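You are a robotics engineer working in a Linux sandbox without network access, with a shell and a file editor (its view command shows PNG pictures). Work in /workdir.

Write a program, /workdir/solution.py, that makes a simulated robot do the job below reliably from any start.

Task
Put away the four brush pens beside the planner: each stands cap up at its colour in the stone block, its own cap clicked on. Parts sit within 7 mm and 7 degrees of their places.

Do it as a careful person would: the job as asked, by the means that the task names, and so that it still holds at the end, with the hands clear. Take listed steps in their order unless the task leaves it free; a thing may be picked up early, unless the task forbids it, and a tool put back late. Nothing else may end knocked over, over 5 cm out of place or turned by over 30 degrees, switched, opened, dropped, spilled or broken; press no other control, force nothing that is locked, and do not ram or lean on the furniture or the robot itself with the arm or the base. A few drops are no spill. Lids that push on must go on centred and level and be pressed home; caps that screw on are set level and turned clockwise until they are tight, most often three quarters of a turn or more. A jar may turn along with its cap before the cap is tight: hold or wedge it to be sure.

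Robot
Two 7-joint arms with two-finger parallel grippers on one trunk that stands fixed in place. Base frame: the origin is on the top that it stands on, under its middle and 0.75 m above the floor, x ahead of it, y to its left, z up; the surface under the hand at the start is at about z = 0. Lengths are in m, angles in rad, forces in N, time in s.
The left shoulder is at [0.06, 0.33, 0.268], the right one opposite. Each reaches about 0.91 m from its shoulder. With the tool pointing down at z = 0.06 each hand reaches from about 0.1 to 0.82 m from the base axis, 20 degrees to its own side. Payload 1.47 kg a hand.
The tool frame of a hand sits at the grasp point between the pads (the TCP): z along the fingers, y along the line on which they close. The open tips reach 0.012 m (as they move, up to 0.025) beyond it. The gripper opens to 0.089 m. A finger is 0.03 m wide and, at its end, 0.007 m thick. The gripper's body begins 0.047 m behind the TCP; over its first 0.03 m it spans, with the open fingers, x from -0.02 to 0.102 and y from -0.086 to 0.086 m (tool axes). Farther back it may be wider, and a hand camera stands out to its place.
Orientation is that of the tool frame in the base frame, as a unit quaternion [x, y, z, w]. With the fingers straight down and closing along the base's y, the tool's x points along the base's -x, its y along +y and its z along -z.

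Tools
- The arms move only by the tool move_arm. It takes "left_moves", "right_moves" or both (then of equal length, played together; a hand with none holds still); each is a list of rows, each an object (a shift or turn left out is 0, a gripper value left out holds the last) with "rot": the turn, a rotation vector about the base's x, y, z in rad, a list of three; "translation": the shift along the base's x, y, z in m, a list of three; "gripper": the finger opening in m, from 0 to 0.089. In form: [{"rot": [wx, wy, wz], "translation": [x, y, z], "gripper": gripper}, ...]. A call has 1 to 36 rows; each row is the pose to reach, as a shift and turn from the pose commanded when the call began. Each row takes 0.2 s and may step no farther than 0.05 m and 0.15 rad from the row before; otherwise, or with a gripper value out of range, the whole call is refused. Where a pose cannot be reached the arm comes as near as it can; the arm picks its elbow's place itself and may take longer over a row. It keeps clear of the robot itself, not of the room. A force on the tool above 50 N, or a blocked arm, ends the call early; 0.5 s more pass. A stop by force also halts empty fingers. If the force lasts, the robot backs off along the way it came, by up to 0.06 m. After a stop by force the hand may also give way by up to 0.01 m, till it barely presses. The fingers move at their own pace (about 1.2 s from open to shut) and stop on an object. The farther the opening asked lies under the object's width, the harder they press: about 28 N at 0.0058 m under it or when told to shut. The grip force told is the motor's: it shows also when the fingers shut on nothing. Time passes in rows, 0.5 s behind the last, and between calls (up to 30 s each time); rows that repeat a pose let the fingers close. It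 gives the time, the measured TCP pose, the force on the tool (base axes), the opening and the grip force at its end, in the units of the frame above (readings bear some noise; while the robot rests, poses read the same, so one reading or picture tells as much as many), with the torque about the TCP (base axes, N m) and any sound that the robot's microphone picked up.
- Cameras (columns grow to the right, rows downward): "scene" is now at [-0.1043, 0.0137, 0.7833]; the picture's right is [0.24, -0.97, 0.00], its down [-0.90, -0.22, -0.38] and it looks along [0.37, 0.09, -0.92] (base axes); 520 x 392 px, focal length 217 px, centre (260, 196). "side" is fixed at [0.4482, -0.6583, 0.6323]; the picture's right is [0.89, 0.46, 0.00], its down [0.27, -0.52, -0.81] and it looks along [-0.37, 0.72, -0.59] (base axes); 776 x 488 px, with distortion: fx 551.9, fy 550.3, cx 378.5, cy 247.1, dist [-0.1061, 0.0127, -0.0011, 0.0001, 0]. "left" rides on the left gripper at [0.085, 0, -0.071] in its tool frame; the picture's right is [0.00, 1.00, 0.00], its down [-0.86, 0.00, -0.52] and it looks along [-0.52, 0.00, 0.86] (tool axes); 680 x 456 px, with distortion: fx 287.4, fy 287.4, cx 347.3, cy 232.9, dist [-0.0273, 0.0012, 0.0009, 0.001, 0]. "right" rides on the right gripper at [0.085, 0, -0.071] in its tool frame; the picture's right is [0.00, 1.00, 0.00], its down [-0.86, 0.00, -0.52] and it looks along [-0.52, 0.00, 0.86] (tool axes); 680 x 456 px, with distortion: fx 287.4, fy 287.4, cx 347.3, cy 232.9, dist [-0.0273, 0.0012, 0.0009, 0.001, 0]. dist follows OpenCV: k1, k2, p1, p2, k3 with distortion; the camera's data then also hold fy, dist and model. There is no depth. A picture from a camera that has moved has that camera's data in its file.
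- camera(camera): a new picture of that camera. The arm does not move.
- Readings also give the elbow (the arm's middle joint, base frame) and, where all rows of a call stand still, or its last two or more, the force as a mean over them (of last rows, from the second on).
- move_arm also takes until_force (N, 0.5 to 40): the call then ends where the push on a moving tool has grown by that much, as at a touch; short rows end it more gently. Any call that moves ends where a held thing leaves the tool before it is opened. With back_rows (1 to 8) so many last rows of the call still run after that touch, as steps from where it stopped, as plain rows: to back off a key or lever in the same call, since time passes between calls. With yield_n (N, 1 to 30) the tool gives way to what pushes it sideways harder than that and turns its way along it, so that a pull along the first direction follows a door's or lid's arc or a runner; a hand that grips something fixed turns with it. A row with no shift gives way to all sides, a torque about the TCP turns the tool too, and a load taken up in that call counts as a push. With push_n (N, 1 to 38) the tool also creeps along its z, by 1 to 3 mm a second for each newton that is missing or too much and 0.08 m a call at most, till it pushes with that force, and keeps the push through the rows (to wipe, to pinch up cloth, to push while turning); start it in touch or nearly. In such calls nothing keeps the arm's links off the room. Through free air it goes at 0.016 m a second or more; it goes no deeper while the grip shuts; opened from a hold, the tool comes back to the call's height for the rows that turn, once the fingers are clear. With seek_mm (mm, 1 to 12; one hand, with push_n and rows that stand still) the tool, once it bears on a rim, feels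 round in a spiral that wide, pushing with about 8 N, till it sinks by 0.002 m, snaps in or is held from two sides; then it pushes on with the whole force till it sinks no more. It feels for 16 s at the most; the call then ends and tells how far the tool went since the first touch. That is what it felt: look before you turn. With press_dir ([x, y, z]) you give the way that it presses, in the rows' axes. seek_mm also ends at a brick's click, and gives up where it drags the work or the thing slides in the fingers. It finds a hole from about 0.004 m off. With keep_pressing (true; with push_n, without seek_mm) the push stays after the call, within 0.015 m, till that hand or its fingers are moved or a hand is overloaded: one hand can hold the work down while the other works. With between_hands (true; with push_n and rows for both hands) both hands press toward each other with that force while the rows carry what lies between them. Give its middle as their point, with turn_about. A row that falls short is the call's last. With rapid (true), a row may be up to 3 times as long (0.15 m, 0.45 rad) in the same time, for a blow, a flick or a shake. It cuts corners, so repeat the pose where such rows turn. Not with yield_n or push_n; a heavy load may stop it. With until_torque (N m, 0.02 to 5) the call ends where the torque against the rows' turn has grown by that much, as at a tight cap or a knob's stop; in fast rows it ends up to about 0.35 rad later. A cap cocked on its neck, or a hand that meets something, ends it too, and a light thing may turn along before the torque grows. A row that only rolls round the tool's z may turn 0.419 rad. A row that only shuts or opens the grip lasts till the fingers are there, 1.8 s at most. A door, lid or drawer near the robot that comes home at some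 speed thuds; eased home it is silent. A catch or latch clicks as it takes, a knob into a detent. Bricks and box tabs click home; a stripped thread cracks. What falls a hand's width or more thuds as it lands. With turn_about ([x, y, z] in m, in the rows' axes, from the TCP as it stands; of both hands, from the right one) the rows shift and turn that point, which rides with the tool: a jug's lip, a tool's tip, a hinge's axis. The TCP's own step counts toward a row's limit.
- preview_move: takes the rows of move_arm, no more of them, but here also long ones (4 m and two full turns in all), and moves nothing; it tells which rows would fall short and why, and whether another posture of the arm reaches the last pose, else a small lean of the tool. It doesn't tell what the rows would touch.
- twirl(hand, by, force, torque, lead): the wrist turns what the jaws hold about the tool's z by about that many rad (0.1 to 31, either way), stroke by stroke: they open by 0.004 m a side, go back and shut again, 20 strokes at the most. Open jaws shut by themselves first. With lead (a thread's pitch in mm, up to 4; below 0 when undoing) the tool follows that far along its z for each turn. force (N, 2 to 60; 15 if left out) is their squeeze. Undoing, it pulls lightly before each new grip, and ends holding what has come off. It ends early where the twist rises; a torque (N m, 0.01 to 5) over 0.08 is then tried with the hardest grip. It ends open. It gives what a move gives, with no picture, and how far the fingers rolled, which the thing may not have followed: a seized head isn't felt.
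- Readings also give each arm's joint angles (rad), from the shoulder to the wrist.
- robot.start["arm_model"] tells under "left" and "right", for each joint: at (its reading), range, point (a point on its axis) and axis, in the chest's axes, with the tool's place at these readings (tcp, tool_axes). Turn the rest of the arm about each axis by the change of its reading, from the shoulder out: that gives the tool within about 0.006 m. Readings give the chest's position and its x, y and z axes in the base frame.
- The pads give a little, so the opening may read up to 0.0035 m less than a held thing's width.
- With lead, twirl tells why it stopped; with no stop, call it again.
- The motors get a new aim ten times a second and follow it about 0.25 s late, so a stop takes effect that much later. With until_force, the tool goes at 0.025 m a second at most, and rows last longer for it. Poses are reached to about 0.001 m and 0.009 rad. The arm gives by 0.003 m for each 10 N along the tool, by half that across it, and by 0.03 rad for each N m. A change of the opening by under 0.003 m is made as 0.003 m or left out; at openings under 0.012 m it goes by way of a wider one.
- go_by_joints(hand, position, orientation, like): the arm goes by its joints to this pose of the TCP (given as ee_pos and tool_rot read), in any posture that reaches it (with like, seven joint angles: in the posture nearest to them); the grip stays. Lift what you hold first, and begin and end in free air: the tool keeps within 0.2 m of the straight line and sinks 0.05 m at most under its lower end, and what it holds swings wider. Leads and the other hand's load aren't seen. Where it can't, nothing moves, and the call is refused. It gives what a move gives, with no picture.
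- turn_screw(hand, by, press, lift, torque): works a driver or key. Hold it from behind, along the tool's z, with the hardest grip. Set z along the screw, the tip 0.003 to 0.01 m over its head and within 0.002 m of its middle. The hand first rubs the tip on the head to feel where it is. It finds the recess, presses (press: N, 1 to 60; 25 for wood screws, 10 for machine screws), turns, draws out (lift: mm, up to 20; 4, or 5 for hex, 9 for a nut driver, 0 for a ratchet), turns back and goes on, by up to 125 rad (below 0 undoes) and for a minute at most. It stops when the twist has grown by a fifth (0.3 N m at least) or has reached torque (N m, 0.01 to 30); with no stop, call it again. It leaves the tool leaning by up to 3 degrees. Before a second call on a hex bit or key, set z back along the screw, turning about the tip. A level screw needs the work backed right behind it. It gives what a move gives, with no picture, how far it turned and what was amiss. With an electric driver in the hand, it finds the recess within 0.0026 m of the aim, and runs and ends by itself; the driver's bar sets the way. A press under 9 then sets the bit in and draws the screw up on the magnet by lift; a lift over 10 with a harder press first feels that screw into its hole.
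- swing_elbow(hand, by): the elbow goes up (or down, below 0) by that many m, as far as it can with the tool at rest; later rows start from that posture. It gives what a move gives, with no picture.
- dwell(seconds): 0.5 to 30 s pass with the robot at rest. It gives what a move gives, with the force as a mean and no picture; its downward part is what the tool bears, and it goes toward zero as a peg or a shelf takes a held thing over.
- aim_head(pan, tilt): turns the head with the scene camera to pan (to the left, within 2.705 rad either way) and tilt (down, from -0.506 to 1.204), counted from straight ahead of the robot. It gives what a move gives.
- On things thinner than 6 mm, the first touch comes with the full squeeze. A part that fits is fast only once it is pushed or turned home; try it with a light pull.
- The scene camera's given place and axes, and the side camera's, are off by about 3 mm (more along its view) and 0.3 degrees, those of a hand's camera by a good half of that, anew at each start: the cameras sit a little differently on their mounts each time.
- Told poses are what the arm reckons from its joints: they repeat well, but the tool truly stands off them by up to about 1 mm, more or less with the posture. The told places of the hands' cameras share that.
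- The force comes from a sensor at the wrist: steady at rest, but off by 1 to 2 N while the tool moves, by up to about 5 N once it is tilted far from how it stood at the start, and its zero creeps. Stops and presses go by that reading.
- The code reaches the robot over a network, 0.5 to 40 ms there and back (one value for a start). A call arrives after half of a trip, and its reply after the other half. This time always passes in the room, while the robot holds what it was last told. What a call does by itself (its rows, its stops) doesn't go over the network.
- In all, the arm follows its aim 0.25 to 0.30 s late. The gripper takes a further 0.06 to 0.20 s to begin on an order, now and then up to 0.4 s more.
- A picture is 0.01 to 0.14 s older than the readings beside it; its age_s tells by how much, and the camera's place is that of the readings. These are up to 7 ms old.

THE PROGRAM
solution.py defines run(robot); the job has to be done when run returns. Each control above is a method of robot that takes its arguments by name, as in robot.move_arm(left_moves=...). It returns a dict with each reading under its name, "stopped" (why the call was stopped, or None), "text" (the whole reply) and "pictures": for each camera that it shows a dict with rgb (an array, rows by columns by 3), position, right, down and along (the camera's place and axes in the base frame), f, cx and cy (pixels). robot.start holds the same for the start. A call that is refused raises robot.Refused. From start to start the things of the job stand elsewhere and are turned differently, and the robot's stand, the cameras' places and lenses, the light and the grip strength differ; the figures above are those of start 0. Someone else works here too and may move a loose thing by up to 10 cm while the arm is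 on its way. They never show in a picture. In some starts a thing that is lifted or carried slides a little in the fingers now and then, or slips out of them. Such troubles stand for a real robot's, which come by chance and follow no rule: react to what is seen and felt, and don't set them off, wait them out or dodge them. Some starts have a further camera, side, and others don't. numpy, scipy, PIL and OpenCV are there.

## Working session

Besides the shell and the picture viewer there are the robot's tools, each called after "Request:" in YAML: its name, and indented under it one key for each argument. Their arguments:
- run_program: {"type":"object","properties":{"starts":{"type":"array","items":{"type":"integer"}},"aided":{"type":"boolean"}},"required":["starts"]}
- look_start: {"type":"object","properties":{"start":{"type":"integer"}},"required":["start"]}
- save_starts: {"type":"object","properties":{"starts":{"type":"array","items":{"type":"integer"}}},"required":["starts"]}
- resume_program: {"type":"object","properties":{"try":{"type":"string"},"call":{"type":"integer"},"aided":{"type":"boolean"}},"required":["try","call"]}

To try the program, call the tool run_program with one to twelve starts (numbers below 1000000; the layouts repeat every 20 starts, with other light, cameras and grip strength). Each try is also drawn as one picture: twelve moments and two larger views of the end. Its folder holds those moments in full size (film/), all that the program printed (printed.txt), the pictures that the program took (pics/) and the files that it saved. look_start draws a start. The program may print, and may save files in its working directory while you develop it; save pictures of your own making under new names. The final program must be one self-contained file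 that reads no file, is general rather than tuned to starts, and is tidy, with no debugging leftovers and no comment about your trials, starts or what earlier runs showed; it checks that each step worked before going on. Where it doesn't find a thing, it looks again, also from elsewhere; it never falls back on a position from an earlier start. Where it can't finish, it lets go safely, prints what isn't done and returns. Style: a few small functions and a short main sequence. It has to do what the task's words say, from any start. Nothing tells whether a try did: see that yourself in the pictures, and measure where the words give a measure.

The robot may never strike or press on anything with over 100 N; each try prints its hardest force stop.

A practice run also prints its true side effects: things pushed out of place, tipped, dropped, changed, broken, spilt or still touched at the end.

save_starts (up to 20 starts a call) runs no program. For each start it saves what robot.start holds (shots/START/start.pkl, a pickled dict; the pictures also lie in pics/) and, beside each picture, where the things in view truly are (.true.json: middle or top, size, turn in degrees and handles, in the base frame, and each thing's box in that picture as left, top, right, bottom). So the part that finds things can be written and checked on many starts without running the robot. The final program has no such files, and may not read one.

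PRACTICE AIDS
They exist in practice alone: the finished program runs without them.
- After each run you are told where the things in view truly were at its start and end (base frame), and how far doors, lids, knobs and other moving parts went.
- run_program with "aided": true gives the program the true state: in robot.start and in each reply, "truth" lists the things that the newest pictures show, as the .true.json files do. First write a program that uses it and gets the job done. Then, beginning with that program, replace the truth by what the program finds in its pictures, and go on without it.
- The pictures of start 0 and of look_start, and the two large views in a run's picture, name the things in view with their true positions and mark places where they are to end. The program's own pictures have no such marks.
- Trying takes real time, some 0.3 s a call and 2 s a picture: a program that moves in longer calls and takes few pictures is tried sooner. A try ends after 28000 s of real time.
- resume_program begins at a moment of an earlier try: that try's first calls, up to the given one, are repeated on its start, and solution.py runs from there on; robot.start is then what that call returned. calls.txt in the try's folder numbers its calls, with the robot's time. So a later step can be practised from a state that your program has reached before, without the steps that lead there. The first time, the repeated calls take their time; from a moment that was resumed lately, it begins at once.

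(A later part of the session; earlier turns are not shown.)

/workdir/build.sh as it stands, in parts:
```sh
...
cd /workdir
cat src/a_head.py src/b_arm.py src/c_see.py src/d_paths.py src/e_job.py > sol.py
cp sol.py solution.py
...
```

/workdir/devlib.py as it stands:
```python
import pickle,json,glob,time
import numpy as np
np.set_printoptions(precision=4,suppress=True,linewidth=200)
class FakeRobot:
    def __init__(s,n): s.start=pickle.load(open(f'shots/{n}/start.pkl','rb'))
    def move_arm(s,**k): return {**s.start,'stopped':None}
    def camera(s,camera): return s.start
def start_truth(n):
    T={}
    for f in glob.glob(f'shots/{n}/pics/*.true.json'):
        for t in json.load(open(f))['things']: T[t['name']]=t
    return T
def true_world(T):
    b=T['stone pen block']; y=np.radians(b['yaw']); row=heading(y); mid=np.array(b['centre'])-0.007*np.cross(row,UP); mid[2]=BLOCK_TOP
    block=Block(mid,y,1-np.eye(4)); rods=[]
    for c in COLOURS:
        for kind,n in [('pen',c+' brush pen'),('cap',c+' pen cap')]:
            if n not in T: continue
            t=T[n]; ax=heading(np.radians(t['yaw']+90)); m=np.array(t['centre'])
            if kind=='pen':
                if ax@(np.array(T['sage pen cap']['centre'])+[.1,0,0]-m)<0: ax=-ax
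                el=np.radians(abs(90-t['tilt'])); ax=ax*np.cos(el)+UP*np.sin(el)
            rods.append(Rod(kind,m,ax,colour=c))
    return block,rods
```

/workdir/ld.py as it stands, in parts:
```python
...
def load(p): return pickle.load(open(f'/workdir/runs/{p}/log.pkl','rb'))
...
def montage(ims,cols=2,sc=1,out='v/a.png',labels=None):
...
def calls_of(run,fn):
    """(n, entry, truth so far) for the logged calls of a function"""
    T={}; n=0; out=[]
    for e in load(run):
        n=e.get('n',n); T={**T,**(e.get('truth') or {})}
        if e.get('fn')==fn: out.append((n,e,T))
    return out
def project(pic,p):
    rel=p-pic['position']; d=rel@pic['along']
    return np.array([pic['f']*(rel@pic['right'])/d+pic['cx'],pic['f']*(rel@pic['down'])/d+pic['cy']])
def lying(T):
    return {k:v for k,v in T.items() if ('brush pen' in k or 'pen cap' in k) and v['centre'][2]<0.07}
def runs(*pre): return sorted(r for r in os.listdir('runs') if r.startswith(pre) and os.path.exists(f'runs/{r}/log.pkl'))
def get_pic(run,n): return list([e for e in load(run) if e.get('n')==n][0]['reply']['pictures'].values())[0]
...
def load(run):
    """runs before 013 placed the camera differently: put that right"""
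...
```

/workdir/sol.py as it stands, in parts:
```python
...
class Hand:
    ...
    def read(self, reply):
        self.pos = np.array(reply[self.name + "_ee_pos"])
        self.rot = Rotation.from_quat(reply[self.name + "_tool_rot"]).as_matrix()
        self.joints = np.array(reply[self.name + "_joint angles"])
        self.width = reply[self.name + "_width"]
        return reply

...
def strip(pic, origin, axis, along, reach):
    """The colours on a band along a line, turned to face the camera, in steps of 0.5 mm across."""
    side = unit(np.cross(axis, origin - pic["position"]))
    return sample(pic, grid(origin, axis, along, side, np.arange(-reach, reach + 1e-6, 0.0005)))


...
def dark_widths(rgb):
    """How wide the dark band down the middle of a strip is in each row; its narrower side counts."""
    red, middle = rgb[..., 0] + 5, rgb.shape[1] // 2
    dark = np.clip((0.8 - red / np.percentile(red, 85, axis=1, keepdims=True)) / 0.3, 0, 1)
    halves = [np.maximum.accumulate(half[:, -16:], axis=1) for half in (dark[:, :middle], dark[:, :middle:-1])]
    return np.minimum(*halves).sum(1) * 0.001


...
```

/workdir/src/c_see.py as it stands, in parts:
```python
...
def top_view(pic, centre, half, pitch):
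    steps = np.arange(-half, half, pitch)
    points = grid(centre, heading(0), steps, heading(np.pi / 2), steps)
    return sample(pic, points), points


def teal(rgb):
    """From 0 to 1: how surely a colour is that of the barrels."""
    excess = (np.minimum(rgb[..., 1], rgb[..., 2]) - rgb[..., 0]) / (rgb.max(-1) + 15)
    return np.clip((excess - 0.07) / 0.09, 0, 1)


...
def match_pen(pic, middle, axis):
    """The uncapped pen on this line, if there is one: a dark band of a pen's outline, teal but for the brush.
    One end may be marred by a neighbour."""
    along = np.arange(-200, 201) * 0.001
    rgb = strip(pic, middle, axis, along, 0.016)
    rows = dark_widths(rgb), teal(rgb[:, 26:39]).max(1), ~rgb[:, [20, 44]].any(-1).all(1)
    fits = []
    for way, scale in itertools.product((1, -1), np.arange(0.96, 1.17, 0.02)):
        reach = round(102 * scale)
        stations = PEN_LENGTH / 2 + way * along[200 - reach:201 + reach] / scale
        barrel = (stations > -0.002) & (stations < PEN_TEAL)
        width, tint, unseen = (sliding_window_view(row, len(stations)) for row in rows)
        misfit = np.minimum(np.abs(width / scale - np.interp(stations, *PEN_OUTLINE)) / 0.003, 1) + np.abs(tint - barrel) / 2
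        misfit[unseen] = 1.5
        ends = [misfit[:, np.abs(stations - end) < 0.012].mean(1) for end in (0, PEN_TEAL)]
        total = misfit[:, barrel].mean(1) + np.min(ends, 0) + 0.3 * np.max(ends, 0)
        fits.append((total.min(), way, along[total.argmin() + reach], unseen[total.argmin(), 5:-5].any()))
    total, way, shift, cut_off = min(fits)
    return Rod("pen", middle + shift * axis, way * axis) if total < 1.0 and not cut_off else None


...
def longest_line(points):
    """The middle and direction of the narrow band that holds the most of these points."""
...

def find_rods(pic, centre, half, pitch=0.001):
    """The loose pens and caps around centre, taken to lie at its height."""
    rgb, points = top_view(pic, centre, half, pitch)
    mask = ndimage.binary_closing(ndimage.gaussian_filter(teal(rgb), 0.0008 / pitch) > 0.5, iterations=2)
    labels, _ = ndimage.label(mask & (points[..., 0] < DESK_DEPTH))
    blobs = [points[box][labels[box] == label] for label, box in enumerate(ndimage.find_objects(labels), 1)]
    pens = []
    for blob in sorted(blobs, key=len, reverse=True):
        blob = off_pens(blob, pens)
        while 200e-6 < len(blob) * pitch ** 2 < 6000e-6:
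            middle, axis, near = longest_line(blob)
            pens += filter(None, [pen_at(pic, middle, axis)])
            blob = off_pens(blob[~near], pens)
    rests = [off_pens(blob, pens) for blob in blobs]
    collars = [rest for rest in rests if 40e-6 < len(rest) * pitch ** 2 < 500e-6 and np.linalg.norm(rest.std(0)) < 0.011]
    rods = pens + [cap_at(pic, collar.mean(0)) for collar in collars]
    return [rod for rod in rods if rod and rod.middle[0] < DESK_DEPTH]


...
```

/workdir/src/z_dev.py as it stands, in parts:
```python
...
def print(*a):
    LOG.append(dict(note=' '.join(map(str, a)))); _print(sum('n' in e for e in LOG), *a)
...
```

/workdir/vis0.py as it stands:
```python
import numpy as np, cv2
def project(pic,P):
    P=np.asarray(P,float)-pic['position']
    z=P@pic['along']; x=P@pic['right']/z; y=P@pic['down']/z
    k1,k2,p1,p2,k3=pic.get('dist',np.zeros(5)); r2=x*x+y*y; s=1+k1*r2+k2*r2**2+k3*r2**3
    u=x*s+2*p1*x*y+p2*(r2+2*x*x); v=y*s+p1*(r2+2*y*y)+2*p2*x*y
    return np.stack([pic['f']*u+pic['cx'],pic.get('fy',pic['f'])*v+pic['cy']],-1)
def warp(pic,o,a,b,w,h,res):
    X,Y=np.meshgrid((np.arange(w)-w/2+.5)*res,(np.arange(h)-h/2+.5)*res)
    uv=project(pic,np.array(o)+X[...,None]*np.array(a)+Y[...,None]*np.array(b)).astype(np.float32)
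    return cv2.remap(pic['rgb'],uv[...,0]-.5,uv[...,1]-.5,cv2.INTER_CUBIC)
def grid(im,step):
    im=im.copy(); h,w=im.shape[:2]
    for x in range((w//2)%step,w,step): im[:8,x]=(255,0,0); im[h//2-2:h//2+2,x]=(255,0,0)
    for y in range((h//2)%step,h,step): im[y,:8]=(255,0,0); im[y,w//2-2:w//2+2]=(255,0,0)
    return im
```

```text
truly, parts that move: print key slides from 0 (shut) to 2 (open) mm: -0 at the start, -0 to -0 on the way, -0 at the end; label printer's power key slides from 0 (shut) to 2 (open) mm: -0 at the start, -0 to -0 on the way, -0 at the end; cassette flap turns from 0 (shut) to 110 (open) degrees: -0 at the start, -0 to -0 on the way, -0 at the end; planner cover turns from 0 (shut) to 180 (open) degrees: 177.9 at the start, 177.9 to 177.9 on the way, 177.9 at the end; binder clip lever turns from 0 (shut) to 68 (open) degrees: 31.4 at the start, 31.4 to 31.4 on the way, 31.4 at the end; binder clip lever turns from 0 (shut) to 67 (open) degrees: 32.9 at the start, 32 to 32.9 on the way, 32 at the end; binder clip lever turns from 0 (shut) to 68 (open) degrees: 31.4 at the start, 31.4 to 31.4 on the way, 31.4 at the end; binder clip lever turns from 0 (shut) to 67 (open) degrees: 32.9 at the start, 32 to 33.8 on the way, 32.3 at the end

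start 40: the program ran to its end; ended at 461 s after 291 calls; force stops 0; side effects: none; picture: runs/017_start40/film.png
truly, at the start (base frame, m): stone pen block middle [0.143, -0.087, 0.028], turned 110.0 degrees; ochre brush pen middle [0.237, 0.324, 0.005], turned -93.0 degrees; sand brush pen middle [0.274, 0.36, 0.005], turned -114.0 degrees; sage brush pen middle [0.414, -0.009, 0.017], turned 6.0 degrees; rose brush pen middle [0.291, -0.13, 0.005], turned 149.0 degrees; ochre pen cap middle [0.156, 0.195, 0.006], turned -90.0 degrees; sand pen cap middle [0.201, -0.235, 0.006], turned -90.0 degrees; sage pen cap middle [0.336, 0.155, 0.017], turned 143.0 degrees; rose pen cap middle [0.165, 0.27, 0.006], turned -95.0 degrees; blush highlighter cap middle [0.619, -0.163, 0.122], turned 0.0 degrees; sepia fineliner cap middle [0.619, -0.137, 0.122], turned 0.0 degrees; black fineliner cap middle [0.619, -0.111, 0.122], turned 0.0 degrees; blush highlighter middle [0.62, -0.163, 0.066], turned 0.0 degrees; sepia fineliner middle [0.62, -0.137, 0.066], turned 0.0 degrees; binder clip lever middle [0.384, 0.282, 0.015], turned to 32.4 degrees (shut 0.0, open 67.0); black fineliner middle [0.62, -0.111, 0.066], turned 0.0 degrees
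truly, at the end (base frame, m): stone pen block middle [0.144, -0.087, 0.028], turned 110.0 degrees; ochre brush pen middle [0.16, -0.154, 0.102], turned 37.0 degrees; sand brush pen middle [0.145, -0.111, 0.102], turned 109.0 degrees; sage brush pen middle [0.129, -0.068, 0.102], turned 135.0 degrees; rose brush pen middle [0.113, -0.024, 0.102], turned -79.0 degrees; ochre pen cap middle [0.16, -0.154, 0.177], turned -110.0 degrees; sand pen cap middle [0.145, -0.111, 0.177], turned -38.0 degrees; sage pen cap middle [0.129, -0.068, 0.177], turned -70.0 degrees; rose pen cap middle [0.113, -0.024, 0.177], turned -48.0 degrees; ink pad lid middle [0.349, 0.65, 0.014], turned to -0.0 degrees (shut 0.0, open 175.0); sepia ink pad middle [0.35, 0.65, 0.006], turned -90.0 degrees; swatch card middle [0.21, 0.65, 0.0], its own corners [[0.166, 0.697, 0.0], [0.181, 0.593, 0.0], [0.254, 0.603, 0.0], [0.239, 0.707, 0.0]], 100% lying open; shopping card middle [0.29, 0.83, 0.0], its own corners [[0.258, 0.885, 0.0], [0.249, 0.781, 0.0], [0.322, 0.774, 0.0], [0.332, 0.879, 0.0]], 100% lying open; 'to do' stamp middle [0.438, 0.702, 0.017], turned -78.0 degrees; print key middle [0.266, -0.532, 0.039], slid to -0.0 (shut 0.0, open 0.002); punch plunger middle [0.442, 0.85, 0.043], slid to -0.0 (shut 0.0, open 0.007)
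truly, parts that move: binder clip lever turns from 0 (shut) to 67 (open) degrees: 32.4 at the start, 32.3 to 33.7 on the way, 32.3 at the end; print key slides from 0 (shut) to 2 (open) mm: -0 at the start, -0 to -0 on the way, -0 at the end; cassette flap turns from 0 (shut) to 110 (open) degrees: -0 at the start, -0 to -0 on the way, -0 at the end; planner cover turns from 0 (shut) to 180 (open) degrees: 177.9 at the start, 177.9 to 177.9 on the way, 177.9 at the end; label printer's power key slides from 0 (shut) to 2 (open) mm: -0 at the start, -0 to -0 on the way, -0 at the end; binder clip lever turns from 0 (shut) to 68 (open) degrees: 31.4 at the start, 31.4 to 31.4 on the way, 31.4 at the end; ink pad lid turns from 0 (shut) to 175 (open) degrees: -0 at the start, -0 to -0 on the way, -0 at the end; punch plunger slides from 0 (shut) to 7 (open) mm: -0 at the start, -0 to -0 on the way, -0 at the end

start 41: the program ran to its end; ended at 433 s after 265 calls; force stops 0; side effects: none; picture: runs/017_start41/film.png
truly, at the start (base frame, m): stone pen block middle [0.186, -0.125, 0.028], turned 120.0 degrees; ochre brush pen middle [0.295, 0.265, 0.005], turned -88.0 degrees; sand brush pen middle [0.324, 0.31, 0.005], turned -114.0 degrees; sage brush pen middle [0.428, -0.078, 0.017], turned 2.0 degrees; rose brush pen middle [0.367, -0.167, 0.005], turned 154.0 degrees; ochre pen cap middle [0.226, 0.129, 0.006], turned -85.0 degrees; sand pen cap middle [0.251, -0.285, 0.006], turned -90.0 degrees; sage pen cap middle [0.363, 0.091, 0.017], turned 139.0 degrees; rose pen cap middle [0.206, 0.22, 0.006], turned -90.0 degrees; blush highlighter cap middle [0.669, -0.213, 0.122], turned 0.0 degrees; sepia fineliner cap middle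 [0.669, -0.187, 0.122], turned 0.0 degrees; black fineliner cap middle [0.669, -0.161, 0.122], turned 0.0 degrees; left calendar page middle [0.433, 0.145, 0.012], its own corners [[0.324, 0.199, 0.014], [0.34, 0.062, 0.009], [0.544, 0.09, 0.009], [0.524, 0.226, 0.014]], 100% lying open; right calendar page middle [0.452, 0.007, 0.013], its own corners [[0.34, 0.062, 0.009], [0.361, -0.074, 0.014], [0.561, -0.047, 0.014], [0.544, 0.09, 0.009]], 100% lying open; planner cover middle [0.432, 0.148, 0.007], turned to 177.9 degrees (shut 0.0, open 180.0); review page middle [0.452, 0.007, 0.012], its own corners [[0.34, 0.062, 0.009], [0.361, -0.074, 0.014], [0.561, -0.047, 0.014], [0.544, 0.09, 0.009]], 100% lying open
truly, at the end (base frame, m): stone pen block middle [0.186, -0.125, 0.028], turned 120.0 degrees; ochre brush pen middle [0.215, -0.189, 0.102], turned 40.0 degrees; sand brush pen middle [0.191, -0.148, 0.102], turned 110.0 degrees; sage brush pen middle [0.168, -0.108, 0.102], turned 150.0 degrees; rose brush pen middle [0.146, -0.069, 0.102], turned -69.0 degrees; ochre pen cap middle [0.215, -0.189, 0.177], turned -100.0 degrees; sand pen cap middle [0.191, -0.148, 0.177], turned -60.0 degrees; sage pen cap middle [0.168, -0.108, 0.177], turned -59.0 degrees; rose pen cap middle [0.146, -0.068, 0.177], turned -60.0 degrees; shopping card middle [0.34, 0.78, 0.0], its own corners [[0.308, 0.835, 0.0], [0.299, 0.731, 0.0], [0.372, 0.724, 0.0], [0.382, 0.829, 0.0]], 100% lying open; print key middle [0.316, -0.582, 0.039], slid to -0.0 (shut 0.0, open 0.002); swatch card middle [0.26, 0.6, 0.0], its own corners [[0.216, 0.647, 0.0], [0.231, 0.543, 0.0], [0.304, 0.553, 0.0], [0.289, 0.657, 0.0]], 100% lying open; label printer's power key middle [0.316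, -0.534, 0.039], slid to -0.0 (shut 0.0, open 0.002); label printer middle [0.36, -0.56, 0.018], turned -90.0 degrees; ink pad lid middle [0.399, 0.6, 0.014], turned to -0.0 degrees (shut 0.0, open 175.0); cassette flap middle [0.39, -0.56, 0.035], turned to -0.0 degrees (shut 0.0, open 110.0)
truly, parts that move: planner cover turns from 0 (shut) to 180 (open) degrees: 177.9 at the start, 177.9 to 177.9 on the way, 177.9 at the end; print key slides from 0 (shut) to 2 (open) mm: -0 at the start, -0 to -0 on the way, -0 at the end; label printer's power key slides from 0 (shut) to 2 (open) mm: -0 at the start, -0 to -0 on the way, -0 at the end; cassette flap turns from 0 (shut) to 110 (open) degrees: -0 at the start, -0 to -0 on the way, -0 at the end; binder clip lever turns from 0 (shut) to 68 (open) degrees: 31.4 at the start, 31.4 to 31.4 on the way, 31.4 at the end; binder clip lever turns from 0 (shut) to 67 (open) degrees: 32.2 at the start, 32.2 to 33.8 on the way, 32.3 at the end; ink pad lid turns from 0 (shut) to 175 (open) degrees: -0 at the start, -0 to -0 on the way, -0 at the end; punch plunger slides from 0 (shut) to 7 (open) mm: -0 at the start, -0 to -0 on the way, -0 at the end

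start 42: the program ran to its end; ended at 473 s after 285 calls; force stops 0; side effects: none; picture: runs/017_start42/film.png
truly, at the start (base frame, m): stone pen block middle [0.184, -0.097, 0.028], turned 109.0 degrees; ochre brush pen middle [0.292, 0.277, 0.005], turned -90.0 degrees; sand brush pen middle [0.324, 0.31, 0.005], turned -114.0 degrees; sage brush pen middle [0.461, -0.072, 0.017], turned 19.0 degrees; rose brush pen middle [0.367, -0.167, 0.005], turned 154.0 degrees; ochre pen cap middle [0.219, 0.143, 0.006], turned -86.0 degrees; sand pen cap middle [0.251, -0.285, 0.006], turned -90.0 degrees; sage pen cap middle [0.348, 0.071, 0.017], turned 156.0 degrees; rose pen cap middle [0.206, 0.22, 0.006], turned -90.0 degrees; left calendar page middle [0.398, 0.143, 0.012], its own corners [[0.278, 0.162, 0.014], [0.335, 0.036, 0.009], [0.521, 0.123, 0.009], [0.461, 0.247, 0.014]], 100% lying open; planner cover middle [0.397, 0.145, 0.007], turned to 177.9 degrees (shut 0.0, open 180.0); binder clip lever middle [0.366, 0.205, 0.015], turned to 32.8 degrees (shut 0.0, open 67.0); blush highlighter cap middle [0.669, -0.213, 0.122], turned 0.0 degrees; sepia fineliner cap middle [0.669, -0.187, 0.122], turned 0.0 degrees; black fineliner cap middle [0.669, -0.161, 0.122], turned 0.0 degrees; wire binder clip middle [0.362, 0.216, 0.002], turned 113.0 degrees
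truly, at the end (base frame, m): stone pen block middle [0.184, -0.097, 0.028], turned 109.0 degrees; ochre brush pen middle [0.2, -0.164, 0.102], turned 40.0 degrees; sand brush pen middle [0.185, -0.121, 0.102], turned 120.0 degrees; sage brush pen middle [0.17, -0.078, 0.102], turned 140.0 degrees; rose brush pen middle [0.155, -0.034, 0.102], turned -69.0 degrees; ochre pen cap middle [0.2, -0.164, 0.177], turned -109.0 degrees; sand pen cap middle [0.185, -0.121, 0.177], turned -102.0 degrees; sage pen cap middle [0.17, -0.078, 0.177], turned -16.0 degrees; rose pen cap middle [0.155, -0.034, 0.177], turned -71.0 degrees; shopping card middle [0.34, 0.78, 0.0], its own corners [[0.308, 0.835, 0.0], [0.299, 0.731, 0.0], [0.372, 0.724, 0.0], [0.382, 0.829, 0.0]], 100% lying open; print key middle [0.316, -0.582, 0.039], slid to -0.0 (shut 0.0, open 0.002); swatch card middle [0.26, 0.6, 0.0], its own corners [[0.216, 0.647, 0.0], [0.231, 0.543, 0.0], [0.304, 0.553, 0.0], [0.289, 0.657, 0.0]], 100% lying open; label printer's power key middle [0.316, -0.534, 0.039], slid to -0.0 (shut 0.0, open 0.002); ink pad lid middle [0.399, 0.6, 0.014], turned to -0.0 degrees (shut 0.0, open 175.0); label printer middle [0.36, -0.56, 0.018], turned -90.0 degrees; cassette flap middle [0.39, -0.56, 0.035], turned to -0.0 degrees (shut 0.0, open 110.0)
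truly, parts that move: planner cover turns from 0 (shut) to 180 (open) degrees: 177.9 at the start, 177.9 to 178 on the way, 177.9 at the end; binder clip lever turns from 0 (shut) to 67 (open) degrees: 32.8 at the start, 32.7 to 34.1 on the way, 32.7 at the end; print key slides from 0 (shut) to 2 (open) mm: -0 at the start, -0 to -0 on the way, -0 at the end; label printer's power key slides from 0 (shut) to 2 (open) mm: -0 at the start, -0 to -0 on the way, -0 at the end; cassette flap turns from 0 (shut) to 110 (open) degrees: -0 at the start, -0 to -0 on the way, -0 at the end; binder clip lever turns from 0 (shut) to 68 (open) degrees: 31.4 at the start, 31.4 to 31.4 on the way, 31.4 at the end; ink pad lid turns from 0 (shut) to 175 (open) degrees: -0 at the start, -0 to -0 on the way, -0 at the end; punch plunger slides from 0 (shut) to 7 (open) mm: -0 at the start, -0 to -0 on the way, -0 at the end
```

```bash
cd /workdir
python3 show.py 017_start26 160 180 | cut -c1-220; echo; python3 show.py 017_start29 222 236 | cut -c1-220;  python3 show.py 017_start29 322 331 | cut -c1-220 | head -30
```

```text
160 mo r ['pick'] 270.6 122.0 279.7 w 13.3 F -0.2 -0.1 0.5   [roc tool 4.4 -0.3 19.7 tilt 91]
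161 go r ['travel'] 279.5 -123.3 287.4 w 13.3 F 0.0 0.2 0.7   [roc tool 4.5 -0.3 19.4 tilt 91]
162 pic r ['approach']
   block err -0.3 0.4 0.0
163 mo r ['approach'] 284.4 -169.8 226.4 w 13.3 F -1.0 -0.7 -1.6   [roc tool 4.4 0.2 19.4 tilt 1]
164 mo r ['lean'] 284.6 -171.0 226.4 w 13.3 F -1.3 -0.8 -1.5   [roc tool 4.4 -0.0 19.6 tilt 1]
165 pic r ['lean']
166 mo r ['lean'] 284.8 -230.1 225.9 w 13.3 F -0.8 -0.9 -1.7   [roc tool 4.9 -0.1 19.8 tilt 1]
167 pic r ['lean']
   standing_pen ['224.9', '-201.9', '157.0']
   standing_pen ['224.3', '-201.7', '157.0']
   stereo_line ['225.1 -201.9 157.0', '0.0 -0.0 1000.0']
168 mo r ['slip_on'] 275.1 -202.6 231.6 w 13.3 F -0.8 -1.1 -1.4   [roc tool 4.7 -0.5 19.1 tilt 1]
169 mo r ['slip_on'] 245.2 -201.7 231.2 w 13.3 F -0.9 -0.9 -1.6   [roc tool 4.2 -0.6 19.2 tilt 1]
170 mo r ['slip_on'] 244.8 -202.5 197.1 w 13.3 F -0.9 -1.1 -1.6   [roc tool 4.1 -0.5 19.8 tilt 1]
171 mo r ['cap'] 244.3 -202.1 182.2 w 13.3 F -1.2 -1.2 -1.3 STOP 11 (right hand): the force on the tool change  [roc tool 4.3 -0.1 19.3 tilt 0] heard: snap
172 mo r ['cap'] 244.3 -202.1 182.2 w 22.0 F -1.0 -0.8 -1.4   [roc tool 5.3 -0.1 19.3 tilt 0]
173 mo r ['cap'] 284.5 -202.0 182.0 w 22.0 F -1.2 -0.8 -1.6  
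174 mo r ['cap'] 279.0 -123.1 287.9 w 22.0 F -0.1 -0.1 0.5  
   in_tool -0.0 0.0 20.7 | 1.000 -0.000 -0.000
   in_tool -0.0 0.0 20.7 | 1.000 -0.000 -0.000
175 go r ['travel'] 412.0 -23.3 279.3 w 22.0 F -0.2 -0.2 0.4  
176 mo r ['inspect'] 363.4 -47.4 127.9 w 88.9 F -0.2 0.1 0.6  
177 pic r ['inspect']
178 mo r ['inspect'] 433.8 -39.9 128.1 w 88.9 F -0.3 0.1 0.6  
179 pic r ['inspect']
   rods [('pen', '436 -53')]
   rods []
NOTE Trying again: the pen is not where it was.
180 mo r ['recover'] 433.9 -39.8 128.1 w 88.9 F -0.4 0.1 0.8  

222 mo l ['inspect'] 308.6 371.4 110.8 w 88.9 F -0.6 -0.4 0.0  
223 pic l ['inspect']
   rods [('pen', '282 373')]
   rods [('pen', '283 373'), ('cap', '196 244')]
   stereo_line ['282.4 373.3 5.8', '997.0 -76.8 -10.6']
   stereo_rod 284.4 373.1 5.8 | 0.997 -0.077 -0.011
224 mo l ['pick'] 284.4 373.2 111.0 w 36.3 F -0.7 -0.3 0.1  
225 mo l ['pick'] 283.5 372.8 47.5 w 27.3 F -0.7 -0.1 0.2   [ocp tool 0.5 -0.2 42.5 tilt 90]
226 mo l ['pick'] 284.9 373.2 23.9 w 27.3 F -0.6 -0.3 0.4 STOP 18 (left hand): the force on the tool changed  [ocp tool -0.9 0.3 18.9 tilt 90]
227 mo l ['pick'] 284.9 373.2 23.9 w 27.3 F -0.6 -0.2 0.3   [ocp tool -0.9 0.3 18.9 tilt 90]
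228 mo l ['pick'] 284.9 373.2 23.9 w 10.1 F -0.5 0.0 0.0   [ocp tool -1.0 -0.7 18.9 tilt 90]
   in_tool -0.5 0.1 20.0 | 1.000 0.001 0.000
229 mo l ['pick'] 284.7 373.2 112.0 w 10.1 F -0.6 0.0 0.0   [ocp tool -1.8 -0.6 19.0 tilt 90]
230 mo l ['pick'] 336.7 222.2 280.2 w 10.1 F -0.7 -0.3 -0.1   [ocp tool -2.6 0.4 18.2 tilt 90]
refused it found no way there; nothing moved
231 go l ['travel'] 230.9 176.8 139.9 w 10.1 F -0.9 0.5 0.5   [ocp tool -1.4 0.5 19.8 tilt 101]
refused it found no way there; nothing moved
refused it found no way there; nothing moved
NOTE Trying again: the left arm cannot swing there: it found no way there; nothing moved.
232 mo l ['recover'] 230.4 176.7 190.0 w 10.1 F -1.2 0.4 0.2   [ocp tool -2.6 0.6 18.8 tilt 101]
233 mo l ['recover'] 265.3 179.0 218.5 w 10.1 F -0.9 0.1 0.3   [ocp tool -2.4 0.8 19.8 tilt 101]
234 mo l ['recover'] 265.0 179.1 300.0 w 10.1 F -1.0 0.4 0.3   [ocp tool -3.3 0.8 19.2 tilt 101]
refused it found no way there; nothing moved
refused it found no way there; nothing moved
235 go l ['travel'] 269.6 178.0 230.6 w 10.1 F -0.6 1.0 0.1   [ocp tool -2.9 0.8 19.0 tilt 119]
236 go l ['travel'] 286.5 198.6 197.2 w 10.1 F -0.8 0.2 0.0   [ocp tool -2.5 1.2 19.5 tilt 126]
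322 mo l ['pick'] 279.5 373.0 24.0 w 26.9 F -0.4 -0.3 0.7 STOP 17 (left hand): the force on the tool changed  [ocp tool 0.6 1.0 19.0 tilt 90]
323 mo l ['pick'] 279.4 373.0 24.0 w 26.9 F -0.5 -0.1 0.6   [ocp tool 0.7 1.0 19.0 tilt 90]
324 mo l ['pick'] 279.2 372.8 24.1 w 10.1 F -0.6 -0.1 0.2   [ocp tool 0.8 -0.2 19.1 tilt 90]
   in_tool -0.1 0.2 20.1 | 1.000 -0.000 -0.000
325 mo l ['pick'] 279.0 372.7 110.7 w 10.1 F -0.6 -0.2 -0.1   [ocp tool 0.0 -0.3 18.7 tilt 90]
326 mo l ['pick'] 335.6 222.5 279.7 w 10.1 F -0.7 -0.2 0.2   [ocp tool -0.6 0.6 17.7 tilt 90]
refused it found no way there; nothing moved
327 go l ['travel'] 229.3 176.4 140.0 w 10.1 F -0.7 0.1 0.6   [ocp tool 0.3 0.6 19.5 tilt 101]
refused it found no way there; nothing moved
refused it found no way there; nothing moved
NOTE Trying again: the left arm cannot swing there: it found no way there; nothing moved.
328 mo l ['recover'] 229.3 177.2 189.6 w 10.1 F -0.8 0.3 0.4   [ocp tool 0.1 0.8 19.2 tilt 101]
329 mo l ['recover'] 264.3 179.1 218.6 w 10.1 F -0.9 0.1 0.4   [ocp tool 0.0 0.8 19.2 tilt 101]
330 mo l ['recover'] 264.0 179.1 300.1 w 10.1 F -0.9 0.4 0.4   [ocp tool -0.9 0.7 18.6 tilt 101]
refused it found no way there; nothing moved
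refused it found no way there; nothing moved
refused it found no way there; nothing moved
NOTE Trying again: the left arm cannot swing there: it found no way there; nothing moved.
refused it found no way there; nothing moved
refused it found no way there; nothing moved
refused it found no way there; nothing moved
NOTE Trying again: the left arm cannot swing there: it found no way there; nothing moved.
refused it found no way there; nothing moved
refused it found no way there; nothing moved
refused it found no way there; nothing moved
NOTE Trying again: the left arm cannot swing there: it found no way there; nothing moved.
refused it found no way there; nothing moved
refused it found no way there; nothing moved
refused it found no way there; nothing moved
NOTE Trying again: the left arm cannot swing there: it found no way there; nothing moved.
```

```bash
cd /workdir; cat > t.py <<'E'
exec(open('ld.py').read())
np.set_printoptions(precision=2, suppress=True, linewidth=200)
L=load('017_start29'); n=0
for e in L:
    n=e.get('n',n)
    if 229<=n<=240 and e.get('call') in('go_by_joints','move_arm'):
        if 'refused' in e: print(n,'REF',np.array(e['kw']['position']),np.array(e['kw']['like']))
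        else: print(n,e['call'][:2],np.array(e['reply']['left_ee_pos']),np.array(e['reply']['left_joint angles']), np.array(e['kw'].get('like',[])))
print(L[0]['reply']['arm_model']['left']['range'])
# all refusals in all runs
for r in runs('013','014','016','017'):
    L=load(r); k=sum('refused' in e for e in L)
    if k: print(r,k,set(e['refused'] for e in L if 'refused' in e), sum(e.get('call')=='go_by_joints' for e in L))
montage([get_pic('017_start26',177),get_pic('017_start26',179)],2,1)
E
python3 t.py
```

```text
229 mo [0.28 0.37 0.11] [-2.72  0.9   2.43  2.97 -0.64  1.03  0.22] []
230 mo [0.34 0.22 0.28] [-2.24  0.7   2.73  2.44 -0.26  1.36  0.56] []
230 REF [0.26 0.1  0.25] [-0.13 -0.4   0.4   2.43  0.74  1.65 -2.4 ]
231 go [0.23 0.18 0.14] [-1.17  0.17  1.56  2.43  0.23  1.51 -0.9 ] [-1.18  0.15  1.57  2.43  0.24  1.51 -0.92]
231 REF [0.26 0.1  0.25] [-0.13 -0.4   0.4   2.43  0.74  1.65 -2.4 ]
231 REF [0.24 0.16 0.16] [-0.65 -0.11  0.98  2.43  0.49  1.58 -1.65]
232 mo [0.23 0.18 0.19] [-1.49  0.33  1.9   2.39  0.16  1.62 -0.74] []
233 mo [0.27 0.18 0.22] [-1.39  0.24  1.77  2.23  0.19  1.74 -0.81] []
234 mo [0.27 0.18 0.3 ] [-1.5   0.37  1.96  2.08  0.18  1.93 -0.63] []
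234 REF [0.34 0.22 0.28] [-0.81 -1.01  0.78  2.39  0.63  1.61 -0.39]
234 REF [0.29 0.2  0.2 ] [-1.16 -0.32  1.37  2.23  0.41  1.77 -0.51]
235 go [0.27 0.18 0.23] [-1.36  0.04  1.69  2.16  0.29  1.85 -0.56] [-1.33  0.03  1.67  2.16  0.29  1.85 -0.57]
236 go [0.29 0.2  0.2 ] [-1.1  -0.26  1.33  2.24  0.38  1.75 -0.46] [-1.16 -0.32  1.37  2.23  0.41  1.77 -0.51]
237 go [0.34 0.22 0.28] [-0.79 -0.99  0.77  2.39  0.61  1.6  -0.37] [-0.81 -1.01  0.78  2.39  0.63  1.61 -0.39]
238 mo [0.28 0.37 0.11] [-0.85 -0.93  0.77  2.97  0.69  1.07 -0.79] []
239 mo [0.29 0.37 0.03] [-0.66 -0.37  0.66  3.06  0.55  0.44 -0.61] []
240 mo [0.29 0.37 0.03] [-0.66 -0.37  0.66  3.06  0.55  0.44 -0.61] []
[[-3.05433, 3.05433], [-2.02458, 2.05949], [-3.05433, 3.05433], [-0.05236, 3.15905], [-3.05433, 3.05433], [-1.65806, 3.10669], [-3.05433, 3.05433]]
013_start10 1 {'it found no way there; nothing moved'} 34
014_start32 1 {'it found no way there; nothing moved'} 34
014_start34 1 {'it found no way there; nothing moved'} 35
014_start35 1 {'it found no way there; nothing moved'} 123
014_start37 1 {'it found no way there; nothing moved'} 39
016_start20 1 {'it found no way there; nothing moved'} 156
016_start21 1 {'it found no way there; nothing moved'} 33
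016_start22 1 {'it found no way there; nothing moved'} 34
016_start35 1 {'it found no way there; nothing moved'} 36
017_start25 1 {'it found no way there; nothing moved'} 34
017_start26 1 {'it found no way there; nothing moved'} 64
017_start29 36 {'it found no way there; nothing moved'} 86
017_start30 1 {'it found no way there; nothing moved'} 35
017_start36 2 {'it found no way there; nothing moved'} 39
017_start40 1 {'it found no way there; nothing moved'} 34
017_start41 1 {'it found no way there; nothing moved'} 33
017_start42 1 {'it found no way there; nothing moved'} 37
```

View /workdir/v/a.png

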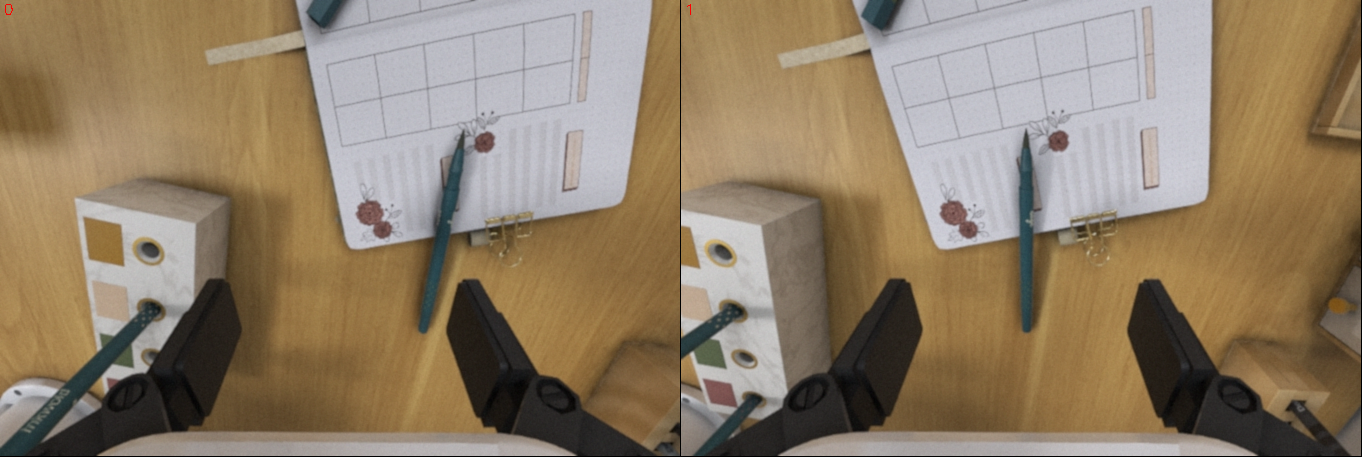

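```bash
cd /workdir; cat > t.py <<'E'
exec(open('ld.py').read())
np.set_printoptions(precision=2, suppress=True, linewidth=200)
L=load('017_start29'); n=0
for e in L:
    n=e.get('n',n)
    if 214<=n<=229 and e.get('call') in('go_by_joints','move_arm') and e['hand']=='left':
        if 'refused' in e: print(n,'REF',np.array(e['kw']['position']),np.array(e['kw']['like']))
        else: print(n,e['call'][:2],e['stack'][-3:],np.array(e['reply']['left_ee_pos']),np.array(e['reply']['left_joint angles']), np.array(e['kw'].get('like',[])))
# refusals elsewhere
for r in runs('016','017'):
    if r.endswith('29'): continue
    L=load(r); last={}; n=0
    for e in L:
        n=e.get('n',n)
        if 'refused' in e: h=e['hand']; print(r,n,h,e['stack'][-4:-2],last[h],'->',np.array(e['kw']['like']))
        elif 'reply' in e:
            for h in('left','right'):
                if h+'_joint angles' in e['reply']: last[h]=np.array(e['reply'][h+'_joint angles'])
n,e,T=[c for c in calls_of('017_start26','find_rods') if c[0]==179][1]
pic,centre,half,pitch=e['args']
src=open('src/c_see.py').read()
exec(src.replace("    total, way, shift, cut_off = min(fits)\n","    total, way, shift, cut_off = min(fits); print('match',middle,axis,min(fits))\n").replace("            middle, axis, near = longest_line(blob)\n","            middle, axis, near = longest_line(blob); print('blob',len(blob)*pitch**2*1e6,middle,axis)\n"))
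print(find_rods(pic,centre,half,pitch))
rgb,_=top_view(pic,centre,half,pitch); montage([rgb,np.dstack([teal(rgb)*255]*3)],2,1)
E
python3 t.py
```

```text
214 mo ['work', 'cap', 'move'] [ 0.21 -0.05  0.18] [ 0.81  0.84 -0.06  1.48  0.8   2.25  0.52] []
215 mo ['work', 'cap', 'move'] [ 0.21 -0.05  0.18] [ 0.81  0.84 -0.05  1.47  0.8   2.25  0.52] []
216 mo ['work', 'cap', 'move'] [ 0.21 -0.05  0.18] [ 0.81  0.84 -0.05  1.47  0.8   2.25  0.52] []
217 mo ['cap', 'go', 'move'] [ 0.25 -0.06  0.18] [ 0.76  0.96 -0.04  1.27  0.8   2.33  0.57] []
218 mo ['cap', 'go', 'move'] [ 0.24 -0.04  0.29] [ 1.12 -0.23  0.01  2.11  0.    1.25  0.95] []
219 go ['inspect', 'travel', 'swing'] [0.34 0.22 0.28] [-1.79  0.87  2.44  2.4  -0.5   1.5   0.83] [-1.83  0.85  2.47  2.41 -0.48  1.48  0.8 ]
220 mo ['inspect', 'go', 'move'] [0.31 0.44 0.11] [-2.33  1.26  1.94  2.76 -1.11  1.43  0.38] []
222 mo ['inspect', 'go', 'move'] [0.31 0.37 0.11] [-2.21  1.22  2.03  2.84 -1.03  1.38  0.58] []
224 mo ['pick', 'go', 'move'] [0.28 0.37 0.11] [-2.34  1.31  2.08  2.92 -1.02  1.42  0.53] []
225 mo ['pick', 'go', 'move'] [0.28 0.37 0.05] [-2.87  0.53  2.49  3.06 -0.58  0.59  0.11] []
226 mo ['stand', 'pick', 'move'] [0.28 0.37 0.02] [-2.88  0.36  2.51  3.07 -0.54  0.41  0.08] []
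227 mo ['stand', 'pick', 'move'] [0.28 0.37 0.02] [-2.88  0.36  2.51  3.07 -0.54  0.41  0.08] []
228 mo ['stand', 'pick', 'move'] [0.28 0.37 0.02] [-2.88  0.36  2.51  3.07 -0.54  0.41  0.08] []
229 mo ['pick', 'go', 'move'] [0.28 0.37 0.11] [-2.72  0.9   2.43  2.97 -0.64  1.03  0.22] []
016_start20 189 right ['stand', 'approach'] [ 1.07  0.36  0.07  1.43 -0.02  1.35  1.2 ] -> [-1.63  1.05  2.06  2.53 -0.09  1.26 -1.51]
016_start21 184 right ['stand', 'approach'] [ 1.01  0.31  0.04  1.5  -0.01  1.33  1.02] -> [-1.62  0.96  1.95  2.37 -0.09  1.36 -1.64]
016_start22 178 right ['stand', 'approach'] [ 1.03  0.33  0.02  1.47 -0.01  1.35  1.05] -> [-1.55  1.    1.96  2.4  -0.11  1.3  -1.56]
016_start35 186 right ['stand', 'approach'] [ 1.05  0.31  0.    1.49 -0.    1.34  1.11] -> [-1.58  0.99  1.96  2.39 -0.1   1.32 -1.59]
017_start25 80 right ['call_on', 'park'] [ 0.42  0.48  0.48  1.45  0.08  2.   -2.72] -> [ 1.3  -0.2  -2.3   1.85 -0.15  1.4  -1.  ]
017_start26 24 left ['confirm', 'inspect'] [ 1.22 -0.22 -2.21  1.85 -0.18  1.41 -0.98] -> [ 0.8   0.08 -0.02  1.79  0.    1.27  2.41]
017_start30 70 left ['stand', 'approach'] [-1.48  0.99  2.28  2.32 -0.69  1.6   0.67] -> [ 0.69  0.56  0.13  1.3   0.4   1.93 -2.48]
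017_start36 72 right ['stand', 'approach'] [ 1.03  0.41  0.01  1.35 -0.01  1.38  1.46] -> [-0.11  0.99  1.7   1.82 -0.52  2.21 -2.48]
017_start36 126 right ['stand', 'approach'] [ 0.53 -0.26  0.11  2.16  0.03  1.24 -0.49] -> [-0.11  1.    1.71  1.82 -0.52  2.21 -2.46]
017_start40 190 right ['stand', 'approach'] [ 1.06  0.36  0.07  1.43 -0.03  1.35  1.2 ] -> [-1.62  1.05  2.05  2.52 -0.1   1.26 -1.51]
017_start41 172 right ['stand', 'approach'] [ 1.    0.31  0.05  1.5  -0.01  1.33  1.02] -> [-1.62  0.96  1.95  2.37 -0.09  1.36 -1.64]
017_start42 179 right ['stand', 'approach'] [ 1.03  0.33  0.02  1.47 -0.01  1.35  1.05] -> [-1.54  1.    1.95  2.39 -0.12  1.3  -1.56]
blob 1256.36 [ 0.44 -0.06  0.02] [-0.05  1.    0.  ]
match [ 0.44 -0.06  0.02] [-0.05  1.    0.  ] (np.float64(1.068703674265638), 1, np.float64(0.006), np.False_)
[]
```

```bash
cd /workdir; cat > ev_match.py <<'E'
exec(open('ld.py').read())
from multiprocessing import Pool
np.set_printoptions(precision=2, suppress=True, linewidth=200)
src=open('src/c_see.py').read()
REC=[]
exec(src.replace("    total, way, shift, cut_off = min(fits)\n","    total, way, shift, cut_off = min(fits); REC.append((total,cut_off,middle+shift*axis,way*axis))\n"))
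def one(r):
    out=[]
    for n,e,T in calls_of(r,'find_rods'):
        if r=='017_start26' and n>205: break
        if r in('016_start20','016_start25','017_start29') and n>300: break
        REC.clear(); find_rods(*e['args']); pic=e['args'][0]
        pens=[np.array(v['centre']) for k,v in lying(T).items() if 'brush' in k]
        for total,cut,mid,ax in REC:
            d=min([np.linalg.norm(project(pic,mid)-project(pic,p))*np.linalg.norm(p-pic['position'])/287 for p in pens],default=1)
            out.append((r,n,float(total),bool(cut),float(d),e['args'][2]>0.5,mid,ax))
    return out
if __name__=='__main__':
    with Pool(os.cpu_count()) as p: R=sum(p.map(one,runs(*sys.argv[1:])),[])
    pickle.dump(R,open('match.pkl','wb'))
    for far in (False,True):
        good=np.array([x[2] for x in R if x[4]<0.006 and not x[3] and x[5]==far]); bad=np.array([x[2] for x in R if x[4]>=0.006 and not x[3] and x[5]==far])
        print('far',far,'good',len(good),np.percentile(good,[50,90,99]),np.sort(good)[-8:],'bad',len(bad),np.sort(bad)[:14])
E
nproc; time python3 ev_match.py 016 017
```

```text
2
far False good 397 [0.42 0.68 1.17] [0.95 1.02 1.17 1.17 1.27 1.35 1.57 1.6 ] bad 88 [0.47 0.49 0.49 0.5  0.52 0.53 0.53 0.54 0.54 0.54 0.55 0.55 0.55 0.56]
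far True good 131 [0.57 0.91 1.34] [0.98 1.03 1.04 1.05 1.14 1.3  1.36 1.37] bad 52 [0.39 0.42 0.5  0.51 0.52 0.53 0.63 0.68 0.72 0.73 0.73 0.83 0.87 0.88]
real	1m20.695s
user	2m32.857s
sys	0m5.374s
```

```bash
cd /workdir; cat > t.py <<'E'
exec(open('ld.py').read())
np.set_printoptions(precision=2, suppress=True, linewidth=200)
R=pickle.load(open('match.pkl','rb'))
print([ (x[0][4:],x[1],round(x[2],2),round(x[4]*1e3)) for x in R if x[4]>=0.006 and not x[3] and x[2]<1.3 and (x[4]>0.012 or x[2]>0.9)])
print(np.sort([x[2] for x in R if x[4]>0.03 and not x[3]]))
sel=[x for x in R if x[4]<0.006 and not x[3] and x[2]>0.85 and not x[5]]+[x for x in R if x[0]=='017_start26' and x[1]==179]
ims=[];lab=[]
for x in sel[:16]:
    for n,e,T in calls_of(x[0],'find_rods'):
        if n==x[1]:
            pic=e['args'][0]; REC=[]
            s=strip(pic,x[6],x[7],np.arange(-0.115,0.115,0.0005),0.016)
            if match_pen and teal(s[60:380,30:35]).mean()>0.75:
                w=dark_widths(s); s=s.copy()
                for i,ww in enumerate(w): s[i,min(64,int(32+ww*1000))]=(255,0,0)
                ims.append(s); lab.append(f'{x[0][9:]} {x[2]:.2f}'); break
montage(ims,16,1.25,labels=lab)
E
python3 t.py
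```

```text
[('start20', 249, 0.72, 14), ('start20', 259, 0.83, 13), ('start20', 259, 1.23, 610), ('start20', 259, 0.95, 556), ('start20', 259, 1.17, 576), ('start22', 7, 0.73, 15), ('start23', 228, 1.1, 438), ('start23', 293, 1.08, 439), ('start24', 7, 1.11, 8), ('start24', 62, 0.91, 11), ('start25', 7, 0.95, 8), ('start25', 24, 1.21, 7), ('start25', 112, 0.97, 6), ('start25', 136, 0.98, 11), ('start25', 176, 1.02, 7), ('start25', 194, 0.99, 17), ('start25', 268, 0.95, 8), ('start35', 51, 1.21, 12), ('start25', 170, 1.0, 7), ('start26', 179, 1.07, 8), ('start26', 201, 1.03, 7), ('start27', 52, 0.87, 20), ('start28', 24, 0.94, 10), ('start30', 115, 1.12, 12), ('start36', 52, 0.9, 19), ('start42', 52, 1.08, 10)]
[0.95 1.08 1.1  1.17 1.23 1.43 1.43 1.44 1.45 1.45 1.45 1.45 1.49 1.51 1.57 1.67 1.68 1.69 1.7  1.73 1.74 1.75 1.76 1.77 1.77 1.83 1.84 1.85 1.85 1.86 1.86 1.87 1.96 2.   2.   2.05 2.05 2.05 2.06
 2.13]
```

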